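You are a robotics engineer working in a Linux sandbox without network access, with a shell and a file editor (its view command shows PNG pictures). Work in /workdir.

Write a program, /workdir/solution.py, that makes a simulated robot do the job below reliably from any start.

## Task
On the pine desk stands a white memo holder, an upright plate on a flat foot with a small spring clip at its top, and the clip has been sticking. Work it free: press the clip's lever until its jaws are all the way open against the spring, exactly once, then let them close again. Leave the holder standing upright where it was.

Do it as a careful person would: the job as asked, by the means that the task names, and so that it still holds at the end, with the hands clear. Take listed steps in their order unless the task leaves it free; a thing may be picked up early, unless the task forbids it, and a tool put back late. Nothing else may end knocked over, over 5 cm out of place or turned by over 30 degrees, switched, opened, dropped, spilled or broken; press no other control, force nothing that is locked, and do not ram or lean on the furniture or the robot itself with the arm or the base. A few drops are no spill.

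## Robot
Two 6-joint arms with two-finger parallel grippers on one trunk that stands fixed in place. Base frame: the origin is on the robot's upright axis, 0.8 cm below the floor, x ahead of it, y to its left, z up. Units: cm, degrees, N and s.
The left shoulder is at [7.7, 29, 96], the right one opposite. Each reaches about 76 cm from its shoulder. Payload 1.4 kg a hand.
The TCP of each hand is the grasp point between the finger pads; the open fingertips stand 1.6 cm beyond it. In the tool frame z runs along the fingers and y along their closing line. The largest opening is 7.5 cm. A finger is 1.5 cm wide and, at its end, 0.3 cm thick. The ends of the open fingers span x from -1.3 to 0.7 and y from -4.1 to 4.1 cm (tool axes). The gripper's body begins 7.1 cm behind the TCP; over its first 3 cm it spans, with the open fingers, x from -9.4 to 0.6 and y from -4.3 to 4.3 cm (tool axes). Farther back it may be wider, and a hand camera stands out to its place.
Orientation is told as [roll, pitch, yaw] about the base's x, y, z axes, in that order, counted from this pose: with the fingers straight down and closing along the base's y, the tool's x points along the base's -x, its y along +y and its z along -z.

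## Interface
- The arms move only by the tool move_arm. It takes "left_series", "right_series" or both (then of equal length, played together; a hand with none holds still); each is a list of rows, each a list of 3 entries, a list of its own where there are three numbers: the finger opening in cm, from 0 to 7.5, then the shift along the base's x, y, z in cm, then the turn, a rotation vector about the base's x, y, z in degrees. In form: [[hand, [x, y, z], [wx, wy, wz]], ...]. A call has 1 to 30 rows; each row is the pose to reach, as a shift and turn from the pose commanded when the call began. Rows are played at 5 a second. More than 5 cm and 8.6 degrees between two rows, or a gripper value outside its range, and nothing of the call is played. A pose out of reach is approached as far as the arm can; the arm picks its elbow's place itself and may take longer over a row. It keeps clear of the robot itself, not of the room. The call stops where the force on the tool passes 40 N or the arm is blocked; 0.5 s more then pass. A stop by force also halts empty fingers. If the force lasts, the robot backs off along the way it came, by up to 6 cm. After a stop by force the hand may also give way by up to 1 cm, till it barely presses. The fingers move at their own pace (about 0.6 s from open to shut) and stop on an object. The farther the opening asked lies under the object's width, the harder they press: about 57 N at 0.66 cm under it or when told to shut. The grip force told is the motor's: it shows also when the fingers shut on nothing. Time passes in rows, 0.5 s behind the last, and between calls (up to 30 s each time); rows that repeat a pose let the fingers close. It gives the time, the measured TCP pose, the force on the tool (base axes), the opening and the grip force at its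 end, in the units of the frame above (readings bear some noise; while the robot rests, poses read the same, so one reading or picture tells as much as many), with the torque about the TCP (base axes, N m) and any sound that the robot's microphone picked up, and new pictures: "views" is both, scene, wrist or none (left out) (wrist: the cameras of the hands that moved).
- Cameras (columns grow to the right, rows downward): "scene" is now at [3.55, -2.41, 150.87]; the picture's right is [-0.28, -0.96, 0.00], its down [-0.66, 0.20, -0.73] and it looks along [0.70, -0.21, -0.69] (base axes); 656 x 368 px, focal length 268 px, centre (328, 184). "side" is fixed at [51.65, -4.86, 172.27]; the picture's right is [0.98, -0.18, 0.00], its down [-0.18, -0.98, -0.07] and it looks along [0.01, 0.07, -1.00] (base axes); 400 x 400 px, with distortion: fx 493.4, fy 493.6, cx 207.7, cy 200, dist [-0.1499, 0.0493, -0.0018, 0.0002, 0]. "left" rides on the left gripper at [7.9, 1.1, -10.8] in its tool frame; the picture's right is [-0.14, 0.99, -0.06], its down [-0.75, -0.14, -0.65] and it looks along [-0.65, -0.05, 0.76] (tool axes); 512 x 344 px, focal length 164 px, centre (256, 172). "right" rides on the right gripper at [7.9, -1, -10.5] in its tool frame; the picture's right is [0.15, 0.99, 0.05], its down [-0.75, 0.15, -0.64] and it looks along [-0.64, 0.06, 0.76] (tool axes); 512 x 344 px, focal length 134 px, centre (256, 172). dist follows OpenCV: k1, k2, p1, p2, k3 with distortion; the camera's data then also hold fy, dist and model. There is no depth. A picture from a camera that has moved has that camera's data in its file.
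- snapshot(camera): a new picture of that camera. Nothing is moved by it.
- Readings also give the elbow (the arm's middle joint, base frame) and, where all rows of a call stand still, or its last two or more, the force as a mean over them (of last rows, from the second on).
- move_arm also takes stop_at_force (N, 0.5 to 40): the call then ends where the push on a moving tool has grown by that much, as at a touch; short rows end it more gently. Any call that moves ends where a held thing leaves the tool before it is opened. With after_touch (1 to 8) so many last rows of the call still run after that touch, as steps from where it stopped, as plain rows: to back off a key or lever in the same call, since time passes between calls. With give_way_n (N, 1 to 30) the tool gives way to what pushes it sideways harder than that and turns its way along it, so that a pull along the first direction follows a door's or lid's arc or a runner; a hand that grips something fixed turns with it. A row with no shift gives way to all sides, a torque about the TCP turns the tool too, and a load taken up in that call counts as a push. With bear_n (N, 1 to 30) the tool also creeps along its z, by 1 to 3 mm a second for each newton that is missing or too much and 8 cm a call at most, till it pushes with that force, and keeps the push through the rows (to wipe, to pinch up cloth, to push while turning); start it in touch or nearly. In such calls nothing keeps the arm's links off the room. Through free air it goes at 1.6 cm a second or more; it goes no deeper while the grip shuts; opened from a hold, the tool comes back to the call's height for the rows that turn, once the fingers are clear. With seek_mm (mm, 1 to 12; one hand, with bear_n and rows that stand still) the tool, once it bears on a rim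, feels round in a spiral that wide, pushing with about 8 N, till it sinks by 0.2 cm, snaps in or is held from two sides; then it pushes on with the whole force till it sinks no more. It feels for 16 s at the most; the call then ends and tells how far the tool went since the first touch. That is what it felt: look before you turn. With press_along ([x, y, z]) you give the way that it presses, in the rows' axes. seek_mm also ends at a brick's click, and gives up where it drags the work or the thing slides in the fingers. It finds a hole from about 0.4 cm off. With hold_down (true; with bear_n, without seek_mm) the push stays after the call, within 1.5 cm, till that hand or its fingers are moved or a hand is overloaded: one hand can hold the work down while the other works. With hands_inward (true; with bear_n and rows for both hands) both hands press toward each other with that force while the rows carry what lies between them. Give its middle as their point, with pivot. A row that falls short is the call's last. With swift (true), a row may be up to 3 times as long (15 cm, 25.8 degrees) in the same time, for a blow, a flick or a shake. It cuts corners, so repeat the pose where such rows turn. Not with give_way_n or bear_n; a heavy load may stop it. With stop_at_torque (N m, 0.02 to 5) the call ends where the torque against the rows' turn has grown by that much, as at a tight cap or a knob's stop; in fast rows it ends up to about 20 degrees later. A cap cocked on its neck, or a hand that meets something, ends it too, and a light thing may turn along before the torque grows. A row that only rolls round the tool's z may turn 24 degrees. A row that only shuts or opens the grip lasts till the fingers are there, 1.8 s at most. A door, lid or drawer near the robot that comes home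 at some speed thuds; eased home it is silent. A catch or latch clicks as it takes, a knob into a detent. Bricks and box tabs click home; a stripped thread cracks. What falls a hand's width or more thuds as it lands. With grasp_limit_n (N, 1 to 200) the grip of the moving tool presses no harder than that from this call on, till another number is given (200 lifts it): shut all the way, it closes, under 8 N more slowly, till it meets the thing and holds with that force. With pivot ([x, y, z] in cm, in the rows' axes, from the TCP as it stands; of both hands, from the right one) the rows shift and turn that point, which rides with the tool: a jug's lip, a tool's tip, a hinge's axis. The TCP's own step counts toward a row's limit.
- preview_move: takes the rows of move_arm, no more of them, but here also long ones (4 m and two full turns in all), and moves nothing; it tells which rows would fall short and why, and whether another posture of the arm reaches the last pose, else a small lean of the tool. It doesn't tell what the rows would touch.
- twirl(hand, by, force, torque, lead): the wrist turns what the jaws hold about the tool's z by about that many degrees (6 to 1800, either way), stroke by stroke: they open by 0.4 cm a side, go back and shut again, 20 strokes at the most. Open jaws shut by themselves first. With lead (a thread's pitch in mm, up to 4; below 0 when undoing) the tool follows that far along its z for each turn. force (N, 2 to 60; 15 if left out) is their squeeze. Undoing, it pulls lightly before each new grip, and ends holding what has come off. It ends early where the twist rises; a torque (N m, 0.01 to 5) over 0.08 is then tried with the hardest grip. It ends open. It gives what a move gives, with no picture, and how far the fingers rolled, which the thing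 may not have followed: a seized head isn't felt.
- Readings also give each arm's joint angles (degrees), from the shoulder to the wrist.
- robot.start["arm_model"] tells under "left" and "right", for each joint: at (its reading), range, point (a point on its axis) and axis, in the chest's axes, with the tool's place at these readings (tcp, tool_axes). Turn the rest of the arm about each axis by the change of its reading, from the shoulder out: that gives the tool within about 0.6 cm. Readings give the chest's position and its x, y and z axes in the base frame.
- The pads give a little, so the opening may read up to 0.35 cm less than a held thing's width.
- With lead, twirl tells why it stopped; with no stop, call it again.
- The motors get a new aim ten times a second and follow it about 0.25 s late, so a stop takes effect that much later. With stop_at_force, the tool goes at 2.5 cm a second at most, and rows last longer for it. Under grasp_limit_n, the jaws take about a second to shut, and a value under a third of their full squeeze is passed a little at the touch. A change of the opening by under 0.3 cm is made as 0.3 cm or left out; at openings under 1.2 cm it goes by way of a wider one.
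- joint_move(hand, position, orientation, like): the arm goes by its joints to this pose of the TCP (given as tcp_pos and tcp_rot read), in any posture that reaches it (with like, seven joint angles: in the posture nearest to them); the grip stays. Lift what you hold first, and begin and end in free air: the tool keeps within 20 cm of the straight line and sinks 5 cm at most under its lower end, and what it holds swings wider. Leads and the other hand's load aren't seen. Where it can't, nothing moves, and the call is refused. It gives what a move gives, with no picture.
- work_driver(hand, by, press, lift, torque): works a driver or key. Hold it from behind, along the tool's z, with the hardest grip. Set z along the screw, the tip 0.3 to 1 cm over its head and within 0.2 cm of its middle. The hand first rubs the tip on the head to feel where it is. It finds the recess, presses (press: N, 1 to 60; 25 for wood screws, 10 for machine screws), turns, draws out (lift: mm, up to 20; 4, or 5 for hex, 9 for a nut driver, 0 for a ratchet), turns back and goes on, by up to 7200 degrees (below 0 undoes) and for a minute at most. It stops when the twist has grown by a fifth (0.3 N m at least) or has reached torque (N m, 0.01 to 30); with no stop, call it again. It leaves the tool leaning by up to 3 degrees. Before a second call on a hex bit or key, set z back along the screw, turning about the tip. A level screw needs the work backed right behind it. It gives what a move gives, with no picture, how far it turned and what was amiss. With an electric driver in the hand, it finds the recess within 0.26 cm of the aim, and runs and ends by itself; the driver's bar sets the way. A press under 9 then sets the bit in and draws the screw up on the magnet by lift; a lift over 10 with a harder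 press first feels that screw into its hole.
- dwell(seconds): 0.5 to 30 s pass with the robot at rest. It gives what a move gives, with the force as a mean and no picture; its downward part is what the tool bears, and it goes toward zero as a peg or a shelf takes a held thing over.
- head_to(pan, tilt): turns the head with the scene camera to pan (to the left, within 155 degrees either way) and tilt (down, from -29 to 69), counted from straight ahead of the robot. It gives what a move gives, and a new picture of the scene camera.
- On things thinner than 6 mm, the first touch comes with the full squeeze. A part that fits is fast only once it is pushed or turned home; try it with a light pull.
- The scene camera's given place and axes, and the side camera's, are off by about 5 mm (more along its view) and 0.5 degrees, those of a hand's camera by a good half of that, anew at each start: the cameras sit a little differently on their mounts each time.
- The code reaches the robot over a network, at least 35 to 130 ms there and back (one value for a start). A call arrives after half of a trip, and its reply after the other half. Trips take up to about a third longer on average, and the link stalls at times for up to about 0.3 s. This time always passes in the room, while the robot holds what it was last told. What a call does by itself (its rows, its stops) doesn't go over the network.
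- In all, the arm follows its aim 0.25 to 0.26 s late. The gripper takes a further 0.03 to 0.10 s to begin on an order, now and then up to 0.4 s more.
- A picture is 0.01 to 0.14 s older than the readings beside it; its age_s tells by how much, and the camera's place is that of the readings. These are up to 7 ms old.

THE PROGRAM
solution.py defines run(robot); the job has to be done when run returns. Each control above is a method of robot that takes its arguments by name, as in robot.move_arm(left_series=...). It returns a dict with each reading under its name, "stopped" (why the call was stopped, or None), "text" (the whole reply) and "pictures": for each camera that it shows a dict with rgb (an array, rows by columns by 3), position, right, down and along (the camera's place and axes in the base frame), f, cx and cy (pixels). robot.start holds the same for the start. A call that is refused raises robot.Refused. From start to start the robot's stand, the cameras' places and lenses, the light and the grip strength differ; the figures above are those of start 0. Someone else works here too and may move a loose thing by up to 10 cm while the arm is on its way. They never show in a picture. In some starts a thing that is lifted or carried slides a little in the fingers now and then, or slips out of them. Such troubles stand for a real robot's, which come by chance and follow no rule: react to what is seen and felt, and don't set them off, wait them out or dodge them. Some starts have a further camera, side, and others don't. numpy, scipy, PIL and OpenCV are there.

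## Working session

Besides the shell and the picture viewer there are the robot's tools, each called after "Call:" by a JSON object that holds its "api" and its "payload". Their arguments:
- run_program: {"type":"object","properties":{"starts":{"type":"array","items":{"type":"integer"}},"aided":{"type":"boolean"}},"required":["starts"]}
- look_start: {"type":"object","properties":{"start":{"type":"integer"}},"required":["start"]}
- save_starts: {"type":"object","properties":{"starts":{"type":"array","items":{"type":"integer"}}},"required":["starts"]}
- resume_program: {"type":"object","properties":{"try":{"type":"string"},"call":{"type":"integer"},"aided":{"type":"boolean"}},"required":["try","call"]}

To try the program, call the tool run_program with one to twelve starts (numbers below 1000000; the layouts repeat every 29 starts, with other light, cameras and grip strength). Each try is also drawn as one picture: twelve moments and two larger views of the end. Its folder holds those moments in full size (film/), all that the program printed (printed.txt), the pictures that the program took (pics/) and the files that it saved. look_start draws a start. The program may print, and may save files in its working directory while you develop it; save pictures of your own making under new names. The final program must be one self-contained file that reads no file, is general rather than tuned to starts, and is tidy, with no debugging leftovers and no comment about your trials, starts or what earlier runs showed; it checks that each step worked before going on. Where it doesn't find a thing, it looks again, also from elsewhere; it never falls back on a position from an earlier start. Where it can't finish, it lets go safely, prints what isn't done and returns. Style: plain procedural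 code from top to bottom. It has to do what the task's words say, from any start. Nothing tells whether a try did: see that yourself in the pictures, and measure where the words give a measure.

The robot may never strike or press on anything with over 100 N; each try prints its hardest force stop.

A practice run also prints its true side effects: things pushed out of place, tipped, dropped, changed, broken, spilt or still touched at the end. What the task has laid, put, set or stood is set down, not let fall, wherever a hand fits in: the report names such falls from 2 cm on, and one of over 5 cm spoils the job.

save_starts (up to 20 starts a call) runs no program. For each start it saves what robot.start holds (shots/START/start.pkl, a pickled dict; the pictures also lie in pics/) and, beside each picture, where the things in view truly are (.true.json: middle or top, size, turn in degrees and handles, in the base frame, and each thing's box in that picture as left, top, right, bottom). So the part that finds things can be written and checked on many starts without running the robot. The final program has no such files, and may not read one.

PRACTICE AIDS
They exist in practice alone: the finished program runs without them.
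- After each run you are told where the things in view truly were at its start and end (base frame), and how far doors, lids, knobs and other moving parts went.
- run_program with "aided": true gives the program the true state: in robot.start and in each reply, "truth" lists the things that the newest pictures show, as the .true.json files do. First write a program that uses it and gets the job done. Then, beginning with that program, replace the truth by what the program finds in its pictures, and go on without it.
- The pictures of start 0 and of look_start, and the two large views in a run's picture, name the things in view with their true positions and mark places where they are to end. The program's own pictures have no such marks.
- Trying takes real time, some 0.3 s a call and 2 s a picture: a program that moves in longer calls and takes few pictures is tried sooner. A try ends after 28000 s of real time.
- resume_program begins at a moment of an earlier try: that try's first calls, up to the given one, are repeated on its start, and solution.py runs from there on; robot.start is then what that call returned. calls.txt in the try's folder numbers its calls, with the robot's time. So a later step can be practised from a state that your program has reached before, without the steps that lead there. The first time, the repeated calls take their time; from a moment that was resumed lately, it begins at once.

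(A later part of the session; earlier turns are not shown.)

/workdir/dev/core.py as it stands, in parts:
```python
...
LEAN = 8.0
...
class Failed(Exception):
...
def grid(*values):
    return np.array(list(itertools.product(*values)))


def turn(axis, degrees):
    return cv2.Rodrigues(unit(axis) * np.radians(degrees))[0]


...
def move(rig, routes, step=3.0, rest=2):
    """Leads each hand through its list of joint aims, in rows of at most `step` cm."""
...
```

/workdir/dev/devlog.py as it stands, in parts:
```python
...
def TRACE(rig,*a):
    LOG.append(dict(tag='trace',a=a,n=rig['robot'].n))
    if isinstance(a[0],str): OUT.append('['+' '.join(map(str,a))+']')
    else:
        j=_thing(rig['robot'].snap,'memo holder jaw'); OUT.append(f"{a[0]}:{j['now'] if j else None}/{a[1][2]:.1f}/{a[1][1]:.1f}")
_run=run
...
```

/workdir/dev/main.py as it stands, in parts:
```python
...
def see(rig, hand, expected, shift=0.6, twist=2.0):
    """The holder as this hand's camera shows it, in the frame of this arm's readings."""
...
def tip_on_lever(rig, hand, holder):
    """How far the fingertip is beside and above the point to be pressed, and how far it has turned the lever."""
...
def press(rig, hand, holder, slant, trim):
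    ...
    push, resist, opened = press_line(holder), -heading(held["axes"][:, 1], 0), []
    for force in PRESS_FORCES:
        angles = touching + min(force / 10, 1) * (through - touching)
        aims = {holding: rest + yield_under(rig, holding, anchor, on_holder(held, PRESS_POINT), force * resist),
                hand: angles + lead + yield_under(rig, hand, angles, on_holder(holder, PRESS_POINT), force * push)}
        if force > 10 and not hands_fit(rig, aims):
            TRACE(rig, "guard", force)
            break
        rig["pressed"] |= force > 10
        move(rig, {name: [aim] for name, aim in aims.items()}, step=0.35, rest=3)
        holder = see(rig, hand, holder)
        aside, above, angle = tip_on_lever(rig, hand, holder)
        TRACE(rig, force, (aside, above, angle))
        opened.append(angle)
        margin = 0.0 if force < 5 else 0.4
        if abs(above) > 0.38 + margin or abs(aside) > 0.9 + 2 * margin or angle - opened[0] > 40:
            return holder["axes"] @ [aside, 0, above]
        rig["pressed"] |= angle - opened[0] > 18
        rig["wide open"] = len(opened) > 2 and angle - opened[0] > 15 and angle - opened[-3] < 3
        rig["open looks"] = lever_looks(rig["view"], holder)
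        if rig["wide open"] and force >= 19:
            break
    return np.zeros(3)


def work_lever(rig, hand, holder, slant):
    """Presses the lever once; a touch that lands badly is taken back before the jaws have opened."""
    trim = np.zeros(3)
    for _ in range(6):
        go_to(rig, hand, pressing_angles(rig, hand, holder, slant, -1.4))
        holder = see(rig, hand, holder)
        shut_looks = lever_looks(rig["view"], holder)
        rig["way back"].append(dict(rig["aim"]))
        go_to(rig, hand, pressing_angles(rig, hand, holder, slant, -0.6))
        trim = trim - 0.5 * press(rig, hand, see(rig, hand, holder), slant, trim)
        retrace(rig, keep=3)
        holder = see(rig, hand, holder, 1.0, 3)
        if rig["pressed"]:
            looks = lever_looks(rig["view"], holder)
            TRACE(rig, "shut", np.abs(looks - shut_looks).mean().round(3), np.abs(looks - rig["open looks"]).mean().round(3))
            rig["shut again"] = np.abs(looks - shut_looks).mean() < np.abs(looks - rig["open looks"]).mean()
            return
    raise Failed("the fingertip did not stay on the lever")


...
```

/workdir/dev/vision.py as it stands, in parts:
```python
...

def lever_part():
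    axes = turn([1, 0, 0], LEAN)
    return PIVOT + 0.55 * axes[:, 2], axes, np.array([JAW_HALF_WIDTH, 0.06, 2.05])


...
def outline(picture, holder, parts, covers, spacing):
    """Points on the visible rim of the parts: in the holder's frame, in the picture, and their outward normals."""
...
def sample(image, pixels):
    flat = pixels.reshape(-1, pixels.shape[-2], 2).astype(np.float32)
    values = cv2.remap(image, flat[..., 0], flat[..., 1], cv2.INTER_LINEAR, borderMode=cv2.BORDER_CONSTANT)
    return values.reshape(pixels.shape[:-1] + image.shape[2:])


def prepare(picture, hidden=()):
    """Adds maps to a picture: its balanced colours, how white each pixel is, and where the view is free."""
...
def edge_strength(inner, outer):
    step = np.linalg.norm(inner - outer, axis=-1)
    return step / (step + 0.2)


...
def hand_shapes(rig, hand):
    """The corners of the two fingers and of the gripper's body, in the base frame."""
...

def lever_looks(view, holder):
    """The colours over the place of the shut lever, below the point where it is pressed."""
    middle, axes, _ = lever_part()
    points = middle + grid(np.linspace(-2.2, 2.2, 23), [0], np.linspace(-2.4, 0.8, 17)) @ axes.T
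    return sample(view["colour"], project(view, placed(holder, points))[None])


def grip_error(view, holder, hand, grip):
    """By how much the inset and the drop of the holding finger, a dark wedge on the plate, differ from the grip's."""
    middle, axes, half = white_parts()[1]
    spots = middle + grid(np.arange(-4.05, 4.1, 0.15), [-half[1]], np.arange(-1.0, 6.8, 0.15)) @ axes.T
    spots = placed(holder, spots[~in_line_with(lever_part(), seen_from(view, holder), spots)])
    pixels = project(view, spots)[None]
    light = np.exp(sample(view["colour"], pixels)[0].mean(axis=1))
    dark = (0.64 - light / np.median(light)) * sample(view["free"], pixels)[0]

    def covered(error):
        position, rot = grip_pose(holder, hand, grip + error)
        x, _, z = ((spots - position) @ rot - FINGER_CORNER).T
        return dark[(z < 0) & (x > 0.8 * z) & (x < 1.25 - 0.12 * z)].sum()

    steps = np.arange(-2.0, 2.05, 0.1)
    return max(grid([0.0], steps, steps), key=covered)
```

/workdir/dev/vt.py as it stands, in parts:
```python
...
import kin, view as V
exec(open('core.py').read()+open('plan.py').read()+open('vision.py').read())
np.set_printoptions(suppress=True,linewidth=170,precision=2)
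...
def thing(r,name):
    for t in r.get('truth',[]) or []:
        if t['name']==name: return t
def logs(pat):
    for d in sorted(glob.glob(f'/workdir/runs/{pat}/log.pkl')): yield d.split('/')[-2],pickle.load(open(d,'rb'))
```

View /workdir/pics/v.png

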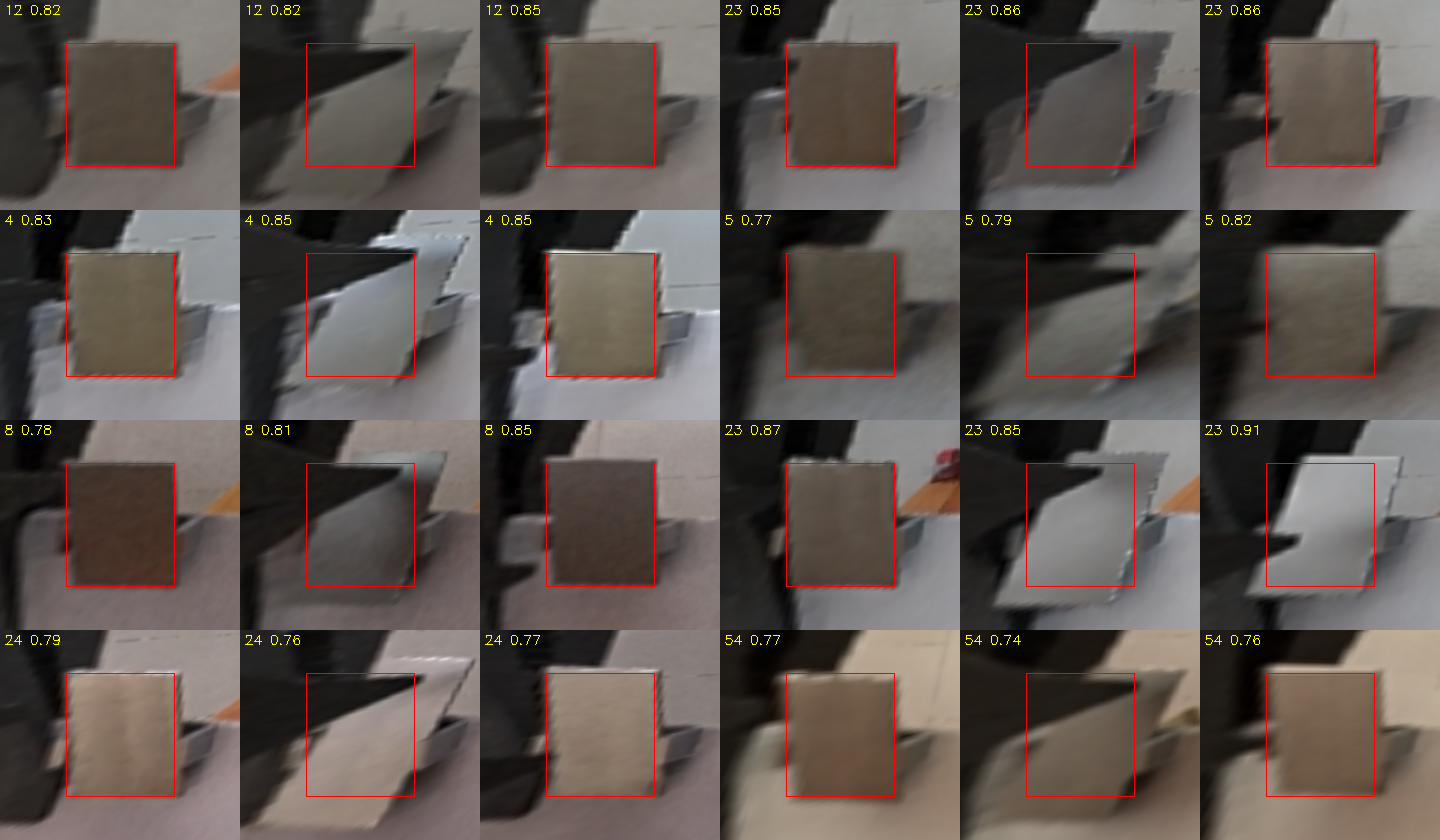

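```bash
cd /workdir/dev && python - <<'E'
v=open('vision.py').read()
v=v.replace('''def lever_part():
    axes = turn([1, 0, 0], LEAN)
''','''def lever_part(opened=0.0):
    axes = turn([1, 0, 0], LEAN - opened)
''')
a=v.index('def lever_looks'); b=v.index('def grip_error')
v=v[:a]+'''def jaw_angle(view, holder):
    """The opening of the jaws, in degrees, at which the lever's outline lies best on the picture's edges."""
    def clearness(opened):
        _, pixels, normals = outline(view, holder, [lever_part(opened)], [], 0.15)
        pixels = pixels + grid(*[np.linspace(-0.5, 0.5, 3)] * 2)[:, None]
        strength = edge_strength(sample(view["colour"], pixels - normals), sample(view["colour"], pixels + normals))
        free = sample(view["free"], pixels)
        return ((strength * free).sum(axis=1) / (free.sum(axis=1) + 1)).max()

    return max(range(-4, 31), key=clearness)


'''+v[b:]
open('vision.py','w').write(v)
E
cat > ja.py <<'E'
from vt import *
for pat in sys.argv[1:]:
  for name,L in logs(pat):
    E=list({e['n']:e for e in sorted([e for e in L if e['tag']=='near' and 'right' in e['pictures']],key=lambda e:(e['n'],e['share']))}.values())[1:]
    o=[]
    for e in E:
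        v=prepare(e['pictures']['right'],hand_shapes({'reply':e['last']},'right')); j=thing(e,'memo holder jaw')
        o.append(f"{abs(j['now']):.0f}:{jaw_angle(v,e['holder'])}" if j else '?')
    print(name[9:],' '.join(o))
E
python ja.py '021*' '022*' '023*'
```

```text
26 0:-4 0:0 0:0 0:0 4:8 10:13 16:18 25:21 25:20 25:20 25:22 0:2
27 0:4 0:2 0:4 0:7 6:11 11:13 17:19 24:25 25:27 25:27 25:26 0:2
30 0:3 0:-2 0:4 0:2 2:2 9:8 13:13 23:23 25:26 25:25 25:25 0:0
5 0:1 0:2 0:2 0:1 0:2 0:2 0:4 0:2 4:3 10:9 16:17 24:27 25:29 25:29 25:29 0:2
54 0:-3 0:-2 0:-3 0:-3 4:3 10:10 17:18 24:26 25:29 25:30 25:30 0:-2
12 
14 0:-2 0:-2 0:-1 0:-2 6:5 11:10 17:16 25:10 25:10 25:20 25:10 0:2
23 0:0 0:0 0:0 0:0 0:0 1:-1 2:0 4:3 5:5 6:7 10:11 25:23 25:25 25:23 19:16
24 0:-1 0:2 0:-2 2:-1 8:6 12:10 19:16 25:23 25:24 25:23 25:23 0:-2
4 0:1 0:1 0:1 0:1 0:1 0:2 0:1 2:3 3:3 4:4 6:7 9:11 25:25
8 0:-1 0:-2 0:-2 0:-2 5:4 11:10 16:15 23:24 25:20 25:19 25:20 0:0
12 0:-1 0:0 0:0 0:-1 0:0 0:-1 5:4 10:11 18:19 25:26 25:26 25:25 25:26 25:27 0:0
23 0:-2 0:-1 0:-1 0:-2 5:4 12:14 16:17 24:23 25:25 25:26 25:24 0:0
4 0:0 0:0 0:1 0:0 4:5 10:15 17:20 25:26 25:26 25:27 25:26 0:1
5 0:0 0:1 0:-2 0:4 3:4 10:14 16:3 24:28 25:29 25:29 25:29 0:3
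8 0:-2 0:-2 0:-2 3:1 0:0 0:-2 0:-2 3:0 7:4 14:12 19:19 25:23 25:23 25:29 25:25 0:-1
```

```bash
cd /workdir/dev && python - <<'E'
m=open('main.py').read()
old=m[m.index('''        rig["pressed"] |= force > 10'''):m.index('def work_lever')]
new='''        rig["pressed"] |= force > 10
        try:
            move(rig, {name: [aim] for name, aim in aims.items()}, step=0.35, rest=3)
        except Failed:
            TRACE(rig, "stopped", force)
            break
        holder = see(rig, hand, holder)
        aside, above, angle = tip_on_lever(rig, hand, holder)
        TRACE(rig, force, (aside, above, angle))
        opened.append(angle)
        badly_placed = force < 5 and (abs(above) > 0.38 or abs(aside) > 0.9)
        slipped_off = not -1.3 < above < 0.9 or abs(aside) > 2.4 or angle - opened[0] > 48
        if badly_placed or slipped_off:
            return holder["axes"] @ [aside, 0, above]
        rig["pressed"] |= angle - opened[0] > 18
        rig["wide open"] = len(opened) > 2 and angle - opened[0] > 15 and angle - opened[-3] < 3
        if rig["wide open"] and force >= 19:
            break
    return np.zeros(3)


'''
m=m.replace(old,new)
m=m.replace('''        shut_looks = lever_looks(rig["view"], holder)
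''','')
a=m.index('            looks = lever_looks'); b=m.index('            return\n    raise Failed("the fingertip did')
m=m[:a]+'''            TRACE(rig, "shut", jaw_angle(rig["view"], holder))
            rig["shut again"] = jaw_angle(rig["view"], holder) < 9
'''+m[b:]
open('main.py','w').write(m)
d=open('devlog.py').read()
d=d.replace("""/{a[1][1]:.1f}")""","""/{a[1][1]:.1f}"+(f"/x{a[1][0]:.1f}" if a[0] in (1,19) else ''))""")
open('devlog.py','w').write(d)
E
cat core.py plan.py vision.py main.py devlog.py > ../solution.py && python mock.py 41
```

```text
Not done: the jaws were not seen all the way open
[off [0. 0. 0.]] [plan left 5.0 20 0 30 25.0] [finger [ 0. -0. -0.] 30] [grip 1.6 1.2 0.85] 1:-0.0/4.4/-0.0/x0.2 3:-0.0/14.0/-0.0 5:-0.0/23.5/-0.1 7:-0.0/32.5/-0.1 10:-0.0/44.0/-0.2 13:-0.0/47.0/-0.2 16:-0.0/49.3/-0.2 [shut -4] [miss [-0.1  0.  -0.2 12.1]] [end [0. 0. 0.]] min share 0.9
ok 41 78 calls 429 rows
```

Call:
{"api": "run_program", "payload": {"starts": [60,64,65,67,68,69,71,73,74], "aided": true}}

```text
start 60: the program ran to its end; ended at 103 s after 75 calls; force stops 0; side effects: none; picture: runs/024_start60/film.png
truly, at the start (base frame, cm): memo holder jaw middle [66.3, 1.3, 89.1], turned to -0.0 degrees (shut 0.0, open 25.0); blue phone stand back rest middle [57.9, -30.2, 79.7], turned to 27.0 degrees (shut 10.0, open 84.0); mouse middle [47.1, -41.4, 77.0], turned -148.0 degrees; mouse pad middle [47.0, -40.4, 75.1], turned -173.0 degrees; blue phone stand middle [58.0, -30.3, 75.6], turned -109.0 degrees; memo holder middle [67.1, 1.8, 82.0], turned -60.0 degrees; pine desk right first drawer middle [38.5, -37.6, 63.9], slid to 0.0 (shut 0.0, open 40.0)
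truly, at the end (base frame, cm): memo holder jaw middle [65.8, 0.5, 89.1], turned to -0.0 degrees (shut 0.0, open 25.0); blue phone stand back rest middle [57.9, -30.2, 79.7], turned to 27.0 degrees (shut 10.0, open 84.0); mouse middle [47.1, -41.4, 77.0], turned -148.0 degrees; mouse left button middle [49.6, -43.2, 78.0], slid to -0.0 (shut 0.0, open 0.2); mouse pad middle [47.0, -40.4, 75.1], turned -173.0 degrees; blue phone stand middle [58.0, -30.3, 75.6], turned -109.0 degrees; answering machine page key middle [64.4, -36.9, 78.4], slid to -0.0 (shut 0.0, open 0.2); answering machine erase key middle [66.5, -35.4, 78.4], slid to -0.0 (shut 0.0, open 0.2); address book middle [36.9, -53.5, 75.6], turned -129.0 degrees; answering machine play key middle [68.6, -33.9, 78.4], slid to -0.0 (shut 0.0, open 0.2); cordless phone middle [70.1, -40.4, 83.9], turned -144.0 degrees; pine desk right first drawer middle [38.5, -37.6, 63.9], slid to 0.0 (shut 0.0, open 40.0); keyboard number pad three key middle [68.9, -25.5, 76.9], slid to -0.0 (shut 0.0, open 0.3); keyboard number pad six key middle [70.3, -26.8, 76.9], slid to -0.0 (shut 0.0, open 0.3); keyboard number pad two key middle [70.2, -24.1, 76.9], slid to -0.0 (shut 0.0, open 0.3); keyboard number pad zero key middle [70.2, -21.4, 76.9], slid to -0.0 (shut 0.0, open 0.3)
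truly, parts that move: memo holder jaw turns from 0 (shut) to 25 (open) degrees: -0 at the start, -0 to 25 on the way, -0 at the end; blue phone stand back rest turns from 10 (shut) to 84 (open) degrees: 27 at the start, 27 to 27 on the way, 27 at the end; pine desk right first drawer slides from 0 (shut) to 400 (open) mm: 0 at the start, 0 to 0 on the way, 0 at the end; answering machine page key slides from 0 (shut) to 2 (open) mm: -0 at the start, -0 to -0 on the way, -0 at the end; answering machine erase key slides from 0 (shut) to 2 (open) mm: -0 at the start, -0 to -0 on the way, -0 at the end; answering machine play key slides from 0 (shut) to 2 (open) mm: -0 at the start, -0 to -0 on the way, -0 at the end; keyboard number pad three key slides from 0 (shut) to 3 (open) mm: -0 at the start, -0 to -0 on the way, -0 at the end; keyboard number pad six key slides from 0 (shut) to 3 (open) mm: -0 at the start, -0 to -0 on the way, -0 at the end
Done.
[off [0.3 0.1 0.4]] [plan left 25.0 0 0 30 21.6] [finger [-0.1  0.4  0.2] 30] [grip 1.3 3.6 2.22] 1:0.0/1.1/-0.4/x-0.1 3:5.1/10.5/-0.3 5:8.6/14.5/-0.3 7:13.2/18.0/-0.3 10:20.7/24.8/-0.4 <thud> 13:24.4/26.8/-0.3 16:25.0/26.8/-0.3 19:25.0/24.8/-0.3/x-0.0 [shut 2] [miss [-0.2 -0.5  0.1  0.4]] [end [-0.4 -0.8 -2.8]] min share 0.78

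start 64: the program ran to its end; ended at 109 s after 81 calls; force stops 0; side effects: none; picture: runs/024_start64/film.png
truly, at the start (base frame, cm): memo holder jaw middle [68.4, 5.8, 89.5], turned to -0.0 degrees (shut 0.0, open 25.0); memo holder middle [69.2, 6.2, 82.2], turned -64.0 degrees
truly, at the end (base frame, cm): memo holder jaw middle [68.3, 5.4, 89.5], turned to -0.0 degrees (shut 0.0, open 25.0); mouse left button middle [54.7, -36.1, 78.0], slid to -0.0 (shut 0.0, open 0.2); mouse middle [52.5, -38.3, 77.1], turned -67.0 degrees; mouse right button middle [55.5, -38.2, 78.0], slid to -0.0 (shut 0.0, open 0.2); mouse pad middle [51.4, -38.2, 75.2], turned -92.0 degrees; blue phone stand back rest middle [62.4, -26.5, 79.9], turned to 27.0 degrees (shut 10.0, open 84.0); blue phone stand middle [62.5, -26.5, 75.7], turned -121.0 degrees; address book middle [41.5, -50.8, 75.5], turned -128.0 degrees; pine desk right first drawer middle [42.7, -34.9, 63.9], slid to 0.0 (shut 0.0, open 40.0); answering machine page key middle [68.5, -33.5, 78.5], slid to -0.0 (shut 0.0, open 0.2); answering machine erase key middle [70.6, -32.0, 78.5], slid to -0.0 (shut 0.0, open 0.2); cordless phone middle [74.4, -36.9, 84.0], turned -143.0 degrees; answering machine play key middle [72.7, -30.4, 78.5], slid to -0.0 (shut 0.0, open 0.2); memo pad middle [51.3, -58.2, 77.8], turned -139.0 degrees; keyboard number pad three key middle [72.1, -21.7, 77.0], slid to -0.0 (shut 0.0, open 0.3); postcard box middle [51.3, -57.9, 76.2], turned -129.0 degrees
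truly, parts that move: memo holder jaw turns from 0 (shut) to 25 (open) degrees: -0 at the start, -0 to 25 on the way, -0 at the end; mouse left button slides from 0 (shut) to 2 (open) mm: -0 at the start, -0 to -0 on the way, -0 at the end; mouse right button slides from 0 (shut) to 2 (open) mm: -0 at the start, -0 to -0 on the way, -0 at the end; blue phone stand back rest turns from 10 (shut) to 84 (open) degrees: 27 at the start, 27 to 27 on the way, 27 at the end; pine desk right first drawer slides from 0 (shut) to 400 (open) mm: 0 at the start, 0 to 0 on the way, 0 at the end; answering machine page key slides from 0 (shut) to 2 (open) mm: -0 at the start, -0 to -0 on the way, -0 at the end; answering machine erase key slides from 0 (shut) to 2 (open) mm: -0 at the start, -0 to -0 on the way, -0 at the end; answering machine play key slides from 0 (shut) to 2 (open) mm: -0 at the start, -0 to -0 on the way, -0 at the end
Done.
[off [-0.2 -0.2  0.5]] [plan left 25.0 0 0 30 22.2] [finger [-0.7  0.3  0.7] 30] [grip 2.4 3.8 1.22] 1:0.8/4.2/-0.0/x-0.1 3:6.0/9.3/-0.1 5:12.7/16.8/0.0 7:15.2/19.3/-0.0 <thud> 10:23.8/26.4/-0.0 13:25.0/29.3/-0.1 16:25.0/29.7/-0.1 19:25.0/29.2/-0.1/x-0.1 [shut 2] [miss [ 0.  -0.4  0.   0.9]] [end [-0.1 -0.5 -0.6]] min share 0.68

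start 65: the program ran to its end; ended at 115 s after 81 calls; force stops 0; side effects: none; picture: runs/024_start65/film.png
truly, at the start (base frame, cm): memo holder jaw middle [65.3, 1.8, 89.8], turned to -0.0 degrees (shut 0.0, open 25.0); blue phone stand back rest middle [56.9, -26.2, 80.2], turned to 27.0 degrees (shut 10.0, open 84.0); blue phone stand middle [56.9, -26.2, 76.1], turned -110.0 degrees; mouse middle [48.1, -39.1, 77.5], turned -135.0 degrees; mouse pad middle [47.7, -38.2, 75.6], turned -160.0 degrees; mouse left button middle [50.9, -40.3, 78.4], slid to -0.0 (shut 0.0, open 0.2)
truly, at the end (base frame, cm): memo holder jaw middle [65.1, 1.4, 89.8], turned to -0.0 degrees (shut 0.0, open 25.0); blue phone stand back rest middle [56.9, -26.2, 80.2], turned to 27.0 degrees (shut 10.0, open 84.0); mouse middle [48.1, -39.1, 77.5], turned -135.0 degrees; mouse left button middle [50.9, -40.3, 78.4], slid to -0.0 (shut 0.0, open 0.2); mouse pad middle [47.7, -38.2, 75.6], turned -160.0 degrees; mouse right button middle [49.3, -41.9, 78.4], slid to -0.0 (shut 0.0, open 0.2); blue phone stand middle [56.9, -26.2, 76.1], turned -110.0 degrees; answering machine page key middle [63.6, -35.1, 78.9], slid to -0.0 (shut 0.0, open 0.2); address book middle [36.0, -51.4, 76.0], turned -130.0 degrees; answering machine erase key middle [65.7, -33.7, 78.9], slid to -0.0 (shut 0.0, open 0.2); answering machine play key middle [67.9, -32.2, 78.9], slid to -0.0 (shut 0.0, open 0.2); cordless phone middle [69.3, -38.7, 84.4], turned -145.0 degrees; pine desk right first drawer middle [37.8, -35.5, 64.4], slid to 0.0 (shut 0.0, open 40.0); keyboard number pad three key middle [68.2, -23.5, 77.4], slid to -0.0 (shut 0.0, open 0.3); answering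 machine middle [67.8, -36.6, 78.4], turned -145.0 degrees; keyboard number pad two key middle [69.3, -22.0, 77.4], slid to -0.0 (shut 0.0, open 0.3)
truly, parts that move: memo holder jaw turns from 0 (shut) to 25 (open) degrees: -0 at the start, -0 to 25 on the way, -0 at the end; blue phone stand back rest turns from 10 (shut) to 84 (open) degrees: 27 at the start, 27 to 27 on the way, 27 at the end; mouse left button slides from 0 (shut) to 2 (open) mm: -0 at the start, -0 to -0 on the way, -0 at the end; mouse right button slides from 0 (shut) to 2 (open) mm: -0 at the start, -0 to -0 on the way, -0 at the end; answering machine page key slides from 0 (shut) to 2 (open) mm: -0 at the start, -0 to -0 on the way, -0 at the end; answering machine erase key slides from 0 (shut) to 2 (open) mm: -0 at the start, -0 to -0 on the way, -0 at the end; pine desk right first drawer slides from 0 (shut) to 400 (open) mm: 0 at the start, 0 to 0 on the way, 0 at the end; answering machine play key slides from 0 (shut) to 2 (open) mm: -0 at the start, -0 to -0 on the way, -0 at the end
Done.
[off [ 0.  -0.1  0.5]] [plan left 25.0 -15 0 30 20.4] [finger [-0.3 -0.1  0.8] 30] [grip 2.0 3.7 1.57] 1:-0.0/4.3/-0.2/x0.2 3:2.8/8.7/-0.2 5:8.3/14.3/-0.3 7:14.5/20.8/-0.2 10:23.6/30.1/-0.3 <thud> 13:25.0/31.6/-0.3 16:25.0/32.2/-0.3 19:25.0/32.1/-0.3/x0.2 [shut 1] [miss [-0.1 -0.3 -0.1 -2.4]] [end [-0.2 -0.4 -2.6]] min share 0.65

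start 67: the program ran to its end; ended at 202 s after 149 calls; force stops 0; side effects: none; picture: runs/024_start67/film.png
truly, at the start (base frame, cm): memo holder jaw middle [68.6, 3.1, 89.3], turned to -0.0 degrees (shut 0.0, open 25.0); blue phone stand back rest middle [57.4, -27.4, 79.8], turned to 27.0 degrees (shut 10.0, open 84.0); mouse middle [46.8, -38.1, 77.1], turned -105.0 degrees; mouse pad middle [46.1, -37.5, 75.2], turned -130.0 degrees
truly, at the end (base frame, cm): memo holder jaw middle [69.1, 3.5, 89.3], turned to -0.0 degrees (shut 0.0, open 25.0); mouse left button middle [49.8, -37.7, 78.1], slid to -0.0 (shut 0.0, open 0.2); mouse middle [46.8, -38.1, 77.1], turned -105.0 degrees; blue phone stand back rest middle [57.4, -27.4, 79.8], turned to 27.0 degrees (shut 10.0, open 84.0); mouse pad middle [46.1, -37.5, 75.2], turned -130.0 degrees; blue phone stand middle [57.4, -27.4, 75.7], turned -154.0 degrees; address book middle [34.4, -49.7, 75.6], turned -136.0 degrees; cordless phone end key middle [67.3, -39.9, 85.8], slid to -0.0 (shut 0.0, open 0.1); answering machine page key middle [63.5, -36.2, 78.5], slid to -0.0 (shut 0.0, open 0.2); answering machine erase key middle [65.8, -34.9, 78.5], slid to -0.0 (shut 0.0, open 0.2); cordless phone middle [68.8, -40.4, 84.0], turned -151.0 degrees; answering machine play key middle [68.0, -33.7, 78.5], slid to -0.0 (shut 0.0, open 0.2); keyboard number pad three key middle [69.3, -25.3, 77.0], slid to -0.0 (shut 0.0, open 0.3); answering machine middle [67.5, -38.1, 78.0], turned -151.0 degrees; puzzle pad middle [64.9, -50.6, 83.2], turned -156.0 degrees; keyboard number pad six key middle [70.5, -26.8, 77.0], slid to -0.0 (shut 0.0, open 0.3)
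truly, parts that move: memo holder jaw turns from 0 (shut) to 25 (open) degrees: -0 at the start, -0 to 25 on the way, -0 at the end; blue phone stand back rest turns from 10 (shut) to 84 (open) degrees: 27 at the start, 27 to 27 on the way, 27 at the end; mouse left button slides from 0 (shut) to 2 (open) mm: -0 at the start, -0 to -0 on the way, -0 at the end; pine desk right first drawer slides from 0 (shut) to 400 (open) mm: 0 at the start, 0 to 0 on the way, 0 at the end; keyboard number pad three key slides from 0 (shut) to 3 (open) mm: -0 at the start, -0 to -0 on the way, -0 at the end; keyboard number pad six key slides from 0 (shut) to 3 (open) mm: -0 at the start, -0 to -0 on the way, -0 at the end; keyboard number pad two key slides from 0 (shut) to 3 (open) mm: -0 at the start, -0 to -0 on the way, -0 at the end; cordless phone end key slides from 0 (shut) to 1 (open) mm: -0 at the start, -0 to -0 on the way, -0 at the end
Trouble: the right hand does not see the holder where it should be
Done.
[off [ 0.1 -0.   0.8]] [plan left 10.0 5 0 30 25.3] [miss [-0.1  0.3 -0.2  0.9]] [off [0.  0.  0.9]] [plan left 10.0 5 0 30 25.3] [finger [-0.6 -0.2  0.7] 30] [grip 1.4 2.4 1.86] 1:-0.0/2.2/-0.4/x0.2 1:-0.0/3.2/0.5/x0.2 1:-0.0/2.2/-0.1/x0.1 3:1.1/5.9/-0.1 5:9.7/15.0/-0.2 7:13.3/17.5/-0.1 10:22.8/28.8/-0.2 <thud> 13:25.0/28.9/-0.2 16:25.0/28.6/-0.3 19:25.0/29.4/-0.4/x0.1 [shut 1] [miss [ 0.   0.1 -0.2  1.5]] [end [0.5 0.5 2.3]] min share 0.28

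start 68: the program ran to its end; ended at 110 s after 78 calls; force stops 0; side effects: none; picture: runs/024_start68/film.png
truly, at the start (base frame, cm): memo holder jaw middle [68.7, -3.9, 89.6], turned to -0.0 degrees (shut 0.0, open 25.0); mouse middle [46.0, -43.0, 77.7], turned -103.0 degrees; blue phone stand back rest middle [59.0, -32.8, 80.2], turned to 27.0 degrees (shut 10.0, open 84.0); mouse left button middle [49.0, -42.5, 78.6], slid to -0.0 (shut 0.0, open 0.2); mouse pad middle [45.2, -42.4, 75.8], turned -128.0 degrees; blue phone stand middle [59.0, -32.8, 76.2], turned -153.0 degrees; pine desk right first drawer middle [38.1, -40.2, 64.5], slid to 0.0 (shut 0.0, open 40.0)
truly, at the end (base frame, cm): memo holder jaw middle [68.9, -4.3, 89.6], turned to -0.0 degrees (shut 0.0, open 25.0); mouse left button middle [49.0, -42.5, 78.6], slid to -0.0 (shut 0.0, open 0.2); mouse middle [46.0, -43.0, 77.7], turned -103.0 degrees; blue phone stand back rest middle [59.0, -32.8, 80.2], turned to 27.0 degrees (shut 10.0, open 84.0); mouse pad middle [45.2, -42.4, 75.8], turned -128.0 degrees; mouse right button middle [48.6, -44.7, 78.6], slid to -0.0 (shut 0.0, open 0.2); blue phone stand middle [59.0, -32.8, 76.2], turned -153.0 degrees; answering machine page key middle [63.9, -42.5, 79.1], slid to -0.0 (shut 0.0, open 0.2); answering machine erase key middle [66.1, -41.2, 79.1], slid to -0.0 (shut 0.0, open 0.2); cordless phone end key middle [67.6, -46.2, 86.4], slid to -0.0 (shut 0.0, open 0.1); pine desk right first drawer middle [38.1, -40.2, 64.5], slid to 0.0 (shut 0.0, open 40.0); address book middle [34.7, -55.8, 76.1], turned -136.0 degrees; keyboard number pad three key middle [69.6, -31.6, 77.6], slid to -0.0 (shut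 0.0, open 0.3); cordless phone call key middle [69.6, -45.1, 86.4], slid to -0.0 (shut 0.0, open 0.1); answering machine play key middle [68.4, -39.9, 79.1], slid to -0.0 (shut 0.0, open 0.2); keyboard number pad two key middle [71.1, -30.4, 77.6], slid to -0.0 (shut 0.0, open 0.3)
truly, parts that move: memo holder jaw turns from 0 (shut) to 25 (open) degrees: -0 at the start, -0 to 25 on the way, -0 at the end; blue phone stand back rest turns from 10 (shut) to 84 (open) degrees: 27 at the start, 27 to 27 on the way, 27 at the end; mouse left button slides from 0 (shut) to 2 (open) mm: -0 at the start, -0 to -0 on the way, -0 at the end; pine desk right first drawer slides from 0 (shut) to 400 (open) mm: 0 at the start, 0 to 0 on the way, 0 at the end; answering machine page key slides from 0 (shut) to 2 (open) mm: -0 at the start, -0 to -0 on the way, -0 at the end; answering machine erase key slides from 0 (shut) to 2 (open) mm: -0 at the start, -0 to -0 on the way, -0 at the end; keyboard number pad three key slides from 0 (shut) to 3 (open) mm: -0 at the start, -0 to -0 on the way, -0 at the end; cordless phone call key slides from 0 (shut) to 1 (open) mm: -0 at the start, -0 to -0 on the way, -0 at the end
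Done.
[off [ 0.  -0.2  0.5]] [plan left 25.0 -10 0 30 19.6] [finger [-0.7 -0.   0.5] 30] [grip 1.3 3.8 2.32] 1:-0.0/-2.1/-0.2/x-0.0 3:3.4/3.4/-0.1 5:9.0/10.0/-0.2 7:13.4/14.7/-0.2 10:22.5/22.8/-0.2 <thud> 13:24.6/25.1/-0.2 16:25.0/27.1/-0.2 19:25.0/26.7/-0.2/x-0.1 [shut 0] [miss [-0.  -0.5  0.  -3.3]] [end [ 0.3 -0.4 -1.8]] min share 0.71

start 69: the program ran to its end; ended at 113 s after 77 calls; force stops 0; side effects: none; picture: runs/024_start69/film.png
truly, at the start (base frame, cm): memo holder jaw middle [65.3, 8.9, 88.8], turned to -0.0 degrees (shut 0.0, open 25.0); mouse middle [47.4, -31.9, 77.3], turned -126.0 degrees; mouse pad middle [46.9, -31.0, 75.4], turned -151.0 degrees; mouse left button middle [50.4, -32.7, 78.3], slid to -0.0 (shut 0.0, open 0.2); blue phone stand back rest middle [58.6, -21.8, 80.1], turned to 27.0 degrees (shut 10.0, open 84.0); mouse right button middle [49.1, -34.5, 78.3], slid to -0.0 (shut 0.0, open 0.2); blue phone stand middle [58.7, -21.9, 75.9], turned -152.0 degrees; memo holder middle [65.2, 9.8, 82.0], turned 6.0 degrees; pine desk right first drawer middle [39.0, -31.9, 64.1], slid to 0.0 (shut 0.0, open 40.0)
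truly, at the end (base frame, cm): memo holder jaw middle [65.7, 9.6, 88.8], turned to -0.0 degrees (shut 0.0, open 25.0); mouse middle [47.4, -31.9, 77.3], turned -126.0 degrees; mouse right button middle [49.1, -34.5, 78.3], slid to -0.0 (shut 0.0, open 0.2); mouse left button middle [50.4, -32.7, 78.3], slid to -0.0 (shut 0.0, open 0.2); mouse pad middle [46.9, -31.0, 75.4], turned -151.0 degrees; blue phone stand back rest middle [58.6, -21.8, 80.1], turned to 27.0 degrees (shut 10.0, open 84.0); blue phone stand middle [58.7, -21.9, 75.9], turned -152.0 degrees; address book middle [38.5, -47.9, 75.8], turned -125.0 degrees; answering machine page key middle [64.8, -29.4, 78.7], slid to -0.0 (shut 0.0, open 0.2); answering machine erase key middle [66.8, -27.8, 78.7], slid to -0.0 (shut 0.0, open 0.2); cordless phone middle [70.7, -32.6, 84.2], turned -140.0 degrees; pine desk right first drawer middle [39.0, -31.9, 64.1], slid to 0.0 (shut 0.0, open 40.0); answering machine play key middle [68.8, -26.1, 78.7], slid to -0.0 (shut 0.0, open 0.2); memo pad middle [48.6, -54.9, 77.8], turned -136.0 degrees; puzzle pad middle [68.7, -43.4, 84.0], turned -145.0 degrees; postcard box middle [48.6, -54.5, 76.3], turned -126.0 degrees
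truly, parts that move: memo holder jaw turns from 0 (shut) to 25 (open) degrees: -0 at the start, -0 to 25 on the way, -0 at the end; mouse left button slides from 0 (shut) to 2 (open) mm: -0 at the start, -0 to -0 on the way, -0 at the end; blue phone stand back rest turns from 10 (shut) to 84 (open) degrees: 27 at the start, 27 to 27 on the way, 27 at the end; mouse right button slides from 0 (shut) to 2 (open) mm: -0 at the start, -0 to -0 on the way, -0 at the end; pine desk right first drawer slides from 0 (shut) to 400 (open) mm: 0 at the start, 0 to 0 on the way, 0 at the end; answering machine page key slides from 0 (shut) to 2 (open) mm: -0 at the start, -0 to -0 on the way, -0 at the end; answering machine erase key slides from 0 (shut) to 2 (open) mm: -0 at the start, -0 to -0 on the way, -0 at the end; answering machine play key slides from 0 (shut) to 2 (open) mm: -0 at the start, -0 to -0 on the way, -0 at the end
Done.
[off [-0.2 -0.3  0.6]] [plan left 25.0 -45 0 30 20.2] [finger [-0.5  0.1  0.3] 30] [grip 2.7 3.9 0.97] 1:0.8/-3.8/0.3/x-0.1 3:3.5/-1.8/0.3 5:11.0/6.5/0.3 7:17.4/12.5/0.3 <thud> 10:24.8/19.6/0.2 13:25.0/21.5/0.4 16:25.0/22.3/0.4 19:25.0/23.2/0.4/x-0.2 [shut 0] [miss [ 0.5 -0.2 -0.1 -0.2]] [end [0.3 0.7 1.4]] min share 0.67

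start 71: the program ran to its end; ended at 111 s after 76 calls; force stops 0; side effects: none; picture: runs/024_start71/film.png
truly, at the start (base frame, cm): memo holder jaw middle [64.1, 7.6, 89.3], turned to -0.0 degrees (shut 0.0, open 25.0); mouse middle [47.2, -33.3, 77.9], turned -152.0 degrees; mouse pad middle [47.2, -32.3, 76.0], turned -177.0 degrees; memo holder middle [64.7, 8.3, 82.5], turned -41.0 degrees; mouse right button middle [47.6, -36.3, 78.8], slid to -0.0 (shut 0.0, open 0.2); mouse left button middle [49.6, -35.2, 78.8], slid to -0.0 (shut 0.0, open 0.2); blue phone stand back rest middle [60.0, -22.8, 80.4], turned to 27.0 degrees (shut 10.0, open 84.0); blue phone stand middle [60.0, -22.9, 76.4], turned -128.0 degrees
truly, at the end (base frame, cm): memo holder jaw middle [64.1, 7.0, 89.3], turned to -0.0 degrees (shut 0.0, open 25.0); mouse right button middle [47.6, -36.3, 78.8], slid to -0.0 (shut 0.0, open 0.2); mouse middle [47.2, -33.3, 77.9], turned -152.0 degrees; mouse left button middle [49.6, -35.2, 78.8], slid to -0.0 (shut 0.0, open 0.2); mouse pad middle [47.2, -32.3, 76.0], turned -177.0 degrees; blue phone stand back rest middle [60.0, -22.8, 80.4], turned to 27.0 degrees (shut 10.0, open 84.0); blue phone stand middle [60.0, -22.9, 76.4], turned -128.0 degrees; address book middle [40.5, -48.7, 76.4], turned -124.0 degrees; answering machine page key middle [66.2, -29.6, 79.3], slid to -0.0 (shut 0.0, open 0.2); answering machine erase key middle [68.2, -27.9, 79.3], slid to -0.0 (shut 0.0, open 0.2); pine desk right first drawer middle [40.6, -32.7, 64.7], slid to 0.0 (shut 0.0, open 40.0); cordless phone middle [72.3, -32.6, 84.8], turned -139.0 degrees; answering machine play key middle [70.2, -26.2,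 79.3], slid to -0.0 (shut 0.0, open 0.2); memo holder middle [64.7, 7.6, 82.5], turned -41.0 degrees; memo pad middle [50.7, -55.5, 78.2], turned -135.0 degrees; postcard box middle [50.7, -55.1, 76.8], turned -125.0 degrees
truly, parts that move: memo holder jaw turns from 0 (shut) to 25 (open) degrees: -0 at the start, -0 to 25 on the way, -0 at the end; mouse right button slides from 0 (shut) to 2 (open) mm: -0 at the start, -0 to -0 on the way, -0 at the end; mouse left button slides from 0 (shut) to 2 (open) mm: -0 at the start, -0 to -0 on the way, -0 at the end; blue phone stand back rest turns from 10 (shut) to 84 (open) degrees: 27 at the start, 27 to 27 on the way, 27 at the end; answering machine page key slides from 0 (shut) to 2 (open) mm: -0 at the start, -0 to -0 on the way, -0 at the end; pine desk right first drawer slides from 0 (shut) to 400 (open) mm: 0 at the start, 0 to 0 on the way, 0 at the end; answering machine erase key slides from 0 (shut) to 2 (open) mm: -0 at the start, -0 to -0 on the way, -0 at the end; answering machine play key slides from 0 (shut) to 2 (open) mm: -0 at the start, -0 to -0 on the way, -0 at the end
Done.
[off [-0.  -0.2  0.2]] [plan left 25.0 0 0 30 20.3] [finger [-0.2 -0.2  0.3] 30] [grip 1.7 4.0 2.02] 1:0.9/-0.5/0.2/x0.1 3:6.2/5.6/0.3 5:12.6/11.8/0.3 7:16.1/14.8/0.3 <thud> 10:25.0/22.7/0.2 13:25.0/22.8/0.3 16:25.0/23.2/0.3 19:25.0/23.5/0.3/x0.2 [shut -1] [miss [ 0.2 -0.4 -0.   0.7]] [end [-0.  -0.7  0.3]] min share 0.66

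start 73: the program ran to its end; ended at 109 s after 82 calls; force stops 0; side effects: none; picture: runs/024_start73/film.png
truly, at the start (base frame, cm): memo holder jaw middle [63.7, 10.5, 89.2], turned to -0.0 degrees (shut 0.0, open 25.0); mouse left button middle [50.2, -28.1, 77.3], slid to -0.0 (shut 0.0, open 0.2); mouse middle [48.5, -30.6, 76.4], turned -56.0 degrees; mouse pad middle [47.6, -30.7, 74.5], turned -81.0 degrees; mouse right button middle [51.5, -29.9, 77.3], slid to -0.0 (shut 0.0, open 0.2); memo holder middle [64.7, 10.7, 81.7], turned -83.0 degrees; blue phone stand back rest middle [61.0, -21.1, 79.2], turned to 27.0 degrees (shut 10.0, open 84.0)
truly, at the end (base frame, cm): memo holder jaw middle [64.0, 10.1, 89.2], turned to -0.0 degrees (shut 0.0, open 25.0); mouse left button middle [50.2, -28.1, 77.3], slid to -0.0 (shut 0.0, open 0.2); mouse middle [48.5, -30.6, 76.4], turned -56.0 degrees; mouse right button middle [51.5, -29.9, 77.3], slid to -0.0 (shut 0.0, open 0.2); mouse pad middle [47.6, -30.7, 74.5], turned -81.0 degrees; blue phone stand back rest middle [61.0, -21.1, 79.2], turned to 27.0 degrees (shut 10.0, open 84.0); address book middle [39.9, -46.9, 74.9], turned -126.0 degrees; blue phone stand middle [61.0, -21.1, 75.0], turned -120.0 degrees; answering machine page key middle [66.2, -28.7, 77.8], slid to -0.0 (shut 0.0, open 0.2); memo holder middle [65.0, 10.3, 81.7], turned -80.0 degrees; answering machine erase key middle [68.3, -27.0, 77.8], slid to -0.0 (shut 0.0, open 0.2); memo pad middle [49.9, -54.0, 77.0], turned -137.0 degrees; pine desk right first drawer middle [40.5, -31.0, 63.2], slid to 0.0 (shut 0.0, open 40.0); cordless phone middle [72.2, -31.9, 83.3], turned -141.0 degrees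; postcard box middle [49.9, -53.7, 75.4], turned -127.0 degrees; answering machine play key middle [70.3, -25.4, 77.8], slid to -0.0 (shut 0.0, open 0.2)
truly, parts that move: memo holder jaw turns from 0 (shut) to 25 (open) degrees: -0 at the start, -0 to 25 on the way, -0 at the end; mouse left button slides from 0 (shut) to 2 (open) mm: -0 at the start, -0 to -0 on the way, -0 at the end; mouse right button slides from 0 (shut) to 2 (open) mm: -0 at the start, -0 to -0 on the way, -0 at the end; blue phone stand back rest turns from 10 (shut) to 84 (open) degrees: 27 at the start, 27 to 27 on the way, 27 at the end; answering machine page key slides from 0 (shut) to 2 (open) mm: -0 at the start, -0 to -0 on the way, -0 at the end; answering machine erase key slides from 0 (shut) to 2 (open) mm: -0 at the start, -0 to -0 on the way, -0 at the end; pine desk right first drawer slides from 0 (shut) to 400 (open) mm: 0 at the start, 0 to 0 on the way, 0 at the end; answering machine play key slides from 0 (shut) to 2 (open) mm: -0 at the start, -0 to -0 on the way, -0 at the end
Done.
[off [-0.1 -0.2  0.3]] [plan left 15.0 10 0 30 27.1] [finger [-0.2  0.2  0.4] 30] [grip 2.0 3.2 1.73] 1:-0.0/-0.2/-0.0/x0.1 3:4.9/5.8/-0.0 5:10.8/11.7/-0.0 7:17.7/18.0/0.0 <thud> 10:25.0/27.4/-0.1 13:25.0/27.3/-0.0 16:25.0/27.3/-0.0 19:25.0/27.8/-0.1/x0.1 [shut -1] [miss [ 0.5 -0.3  0.1  3.3]] [end [ 0.2 -0.4  2.3]] min share 0.51

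start 74: the program ran to its end; ended at 128 s after 95 calls; force stops 0; side effects: none; picture: runs/024_start74/film.png
truly, at the start (base frame, cm): memo holder jaw middle [68.8, -9.4, 89.7], turned to -0.0 degrees (shut 0.0, open 25.0); blue phone stand back rest middle [57.7, -37.2, 80.0], turned to 27.0 degrees (shut 10.0, open 84.0); mouse middle [46.0, -47.6, 77.2], turned -152.0 degrees; mouse pad middle [45.9, -46.6, 75.3], turned -177.0 degrees; blue phone stand middle [57.7, -37.2, 75.7], turned -131.0 degrees; mouse right button middle [46.3, -50.6, 78.1], slid to -0.0 (shut 0.0, open 0.2); mouse left button middle [48.3, -49.6, 78.1], slid to -0.0 (shut 0.0, open 0.2)
truly, at the end (base frame, cm): memo holder jaw middle [68.4, -9.2, 89.7], turned to -0.0 degrees (shut 0.0, open 25.0); blue phone stand back rest middle [57.7, -37.2, 80.0], turned to 27.0 degrees (shut 10.0, open 84.0); mouse middle [46.0, -47.6, 77.2], turned -152.0 degrees; mouse pad middle [45.9, -46.6, 75.3], turned -177.0 degrees; blue phone stand middle [57.7, -37.2, 75.7], turned -131.0 degrees; mouse left button middle [48.3, -49.6, 78.1], slid to -0.0 (shut 0.0, open 0.2); mouse right button middle [46.3, -50.6, 78.1], slid to -0.0 (shut 0.0, open 0.2); answering machine page key middle [62.6, -46.4, 78.6], slid to -0.0 (shut 0.0, open 0.2); keyboard number pad three key middle [68.1, -35.1, 77.1], slid to -0.0 (shut 0.0, open 0.3); answering machine erase key middle [64.9, -45.1, 78.6], slid to -0.0 (shut 0.0, open 0.2); cordless phone end key middle [66.4, -50.1, 85.9], slid to -0.0 (shut 0.0, open 0.1); keyboard number pad zero key middle [69.8, -31.2, 77.1], slid to -0.0 (shut 0.0, open 0.3); keyboard number pad two key middle [69.5, -33.8, 77.1], slid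 to -0.0 (shut 0.0, open 0.3); cordless phone three key middle [66.1, -50.3, 83.9], slid to -0.0 (shut 0.0, open 0.1); keyboard number pad six key middle [69.3, -36.5, 77.1], slid to -0.0 (shut 0.0, open 0.3); cordless phone call key middle [68.3, -49.0, 85.9], slid to -0.0 (shut 0.0, open 0.1)
truly, parts that move: memo holder jaw turns from 0 (shut) to 25 (open) degrees: -0 at the start, -0 to 25 on the way, -0 at the end; blue phone stand back rest turns from 10 (shut) to 84 (open) degrees: 27 at the start, 27 to 27 on the way, 27 at the end; mouse right button slides from 0 (shut) to 2 (open) mm: -0 at the start, -0 to -0 on the way, -0 at the end; mouse left button slides from 0 (shut) to 2 (open) mm: -0 at the start, -0 to -0 on the way, -0 at the end; answering machine page key slides from 0 (shut) to 2 (open) mm: -0 at the start, -0 to -0 on the way, -0 at the end; keyboard number pad three key slides from 0 (shut) to 3 (open) mm: -0 at the start, -0 to -0 on the way, -0 at the end; answering machine erase key slides from 0 (shut) to 2 (open) mm: -0 at the start, -0 to -0 on the way, -0 at the end; cordless phone end key slides from 0 (shut) to 1 (open) mm: -0 at the start, -0 to -0 on the way, -0 at the end
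Done.
[off [-0.7 -0.5  0.9]] [plan left 10.0 0 0 30 21.9] [finger [-0.5  0.2  0.8] 30] [grip 1.8 1.8 0.92] 1:-0.0/-2.9/-0.4/x-0.0 1:0.9/-1.2/0.2/x0.2 3:5.9/4.0/0.2 5:11.0/8.7/0.2 7:19.7/17.4/0.2 <thud> 10:25.0/22.2/0.2 13:25.0/23.0/0.1 16:25.0/22.6/0.1 19:25.0/23.3/0.1/x0.3 [shut -2] [miss [-0.4  0.1 -0.1 -0.1]] [end [-0.5  0.2 -0.1]] min share 0.83
```

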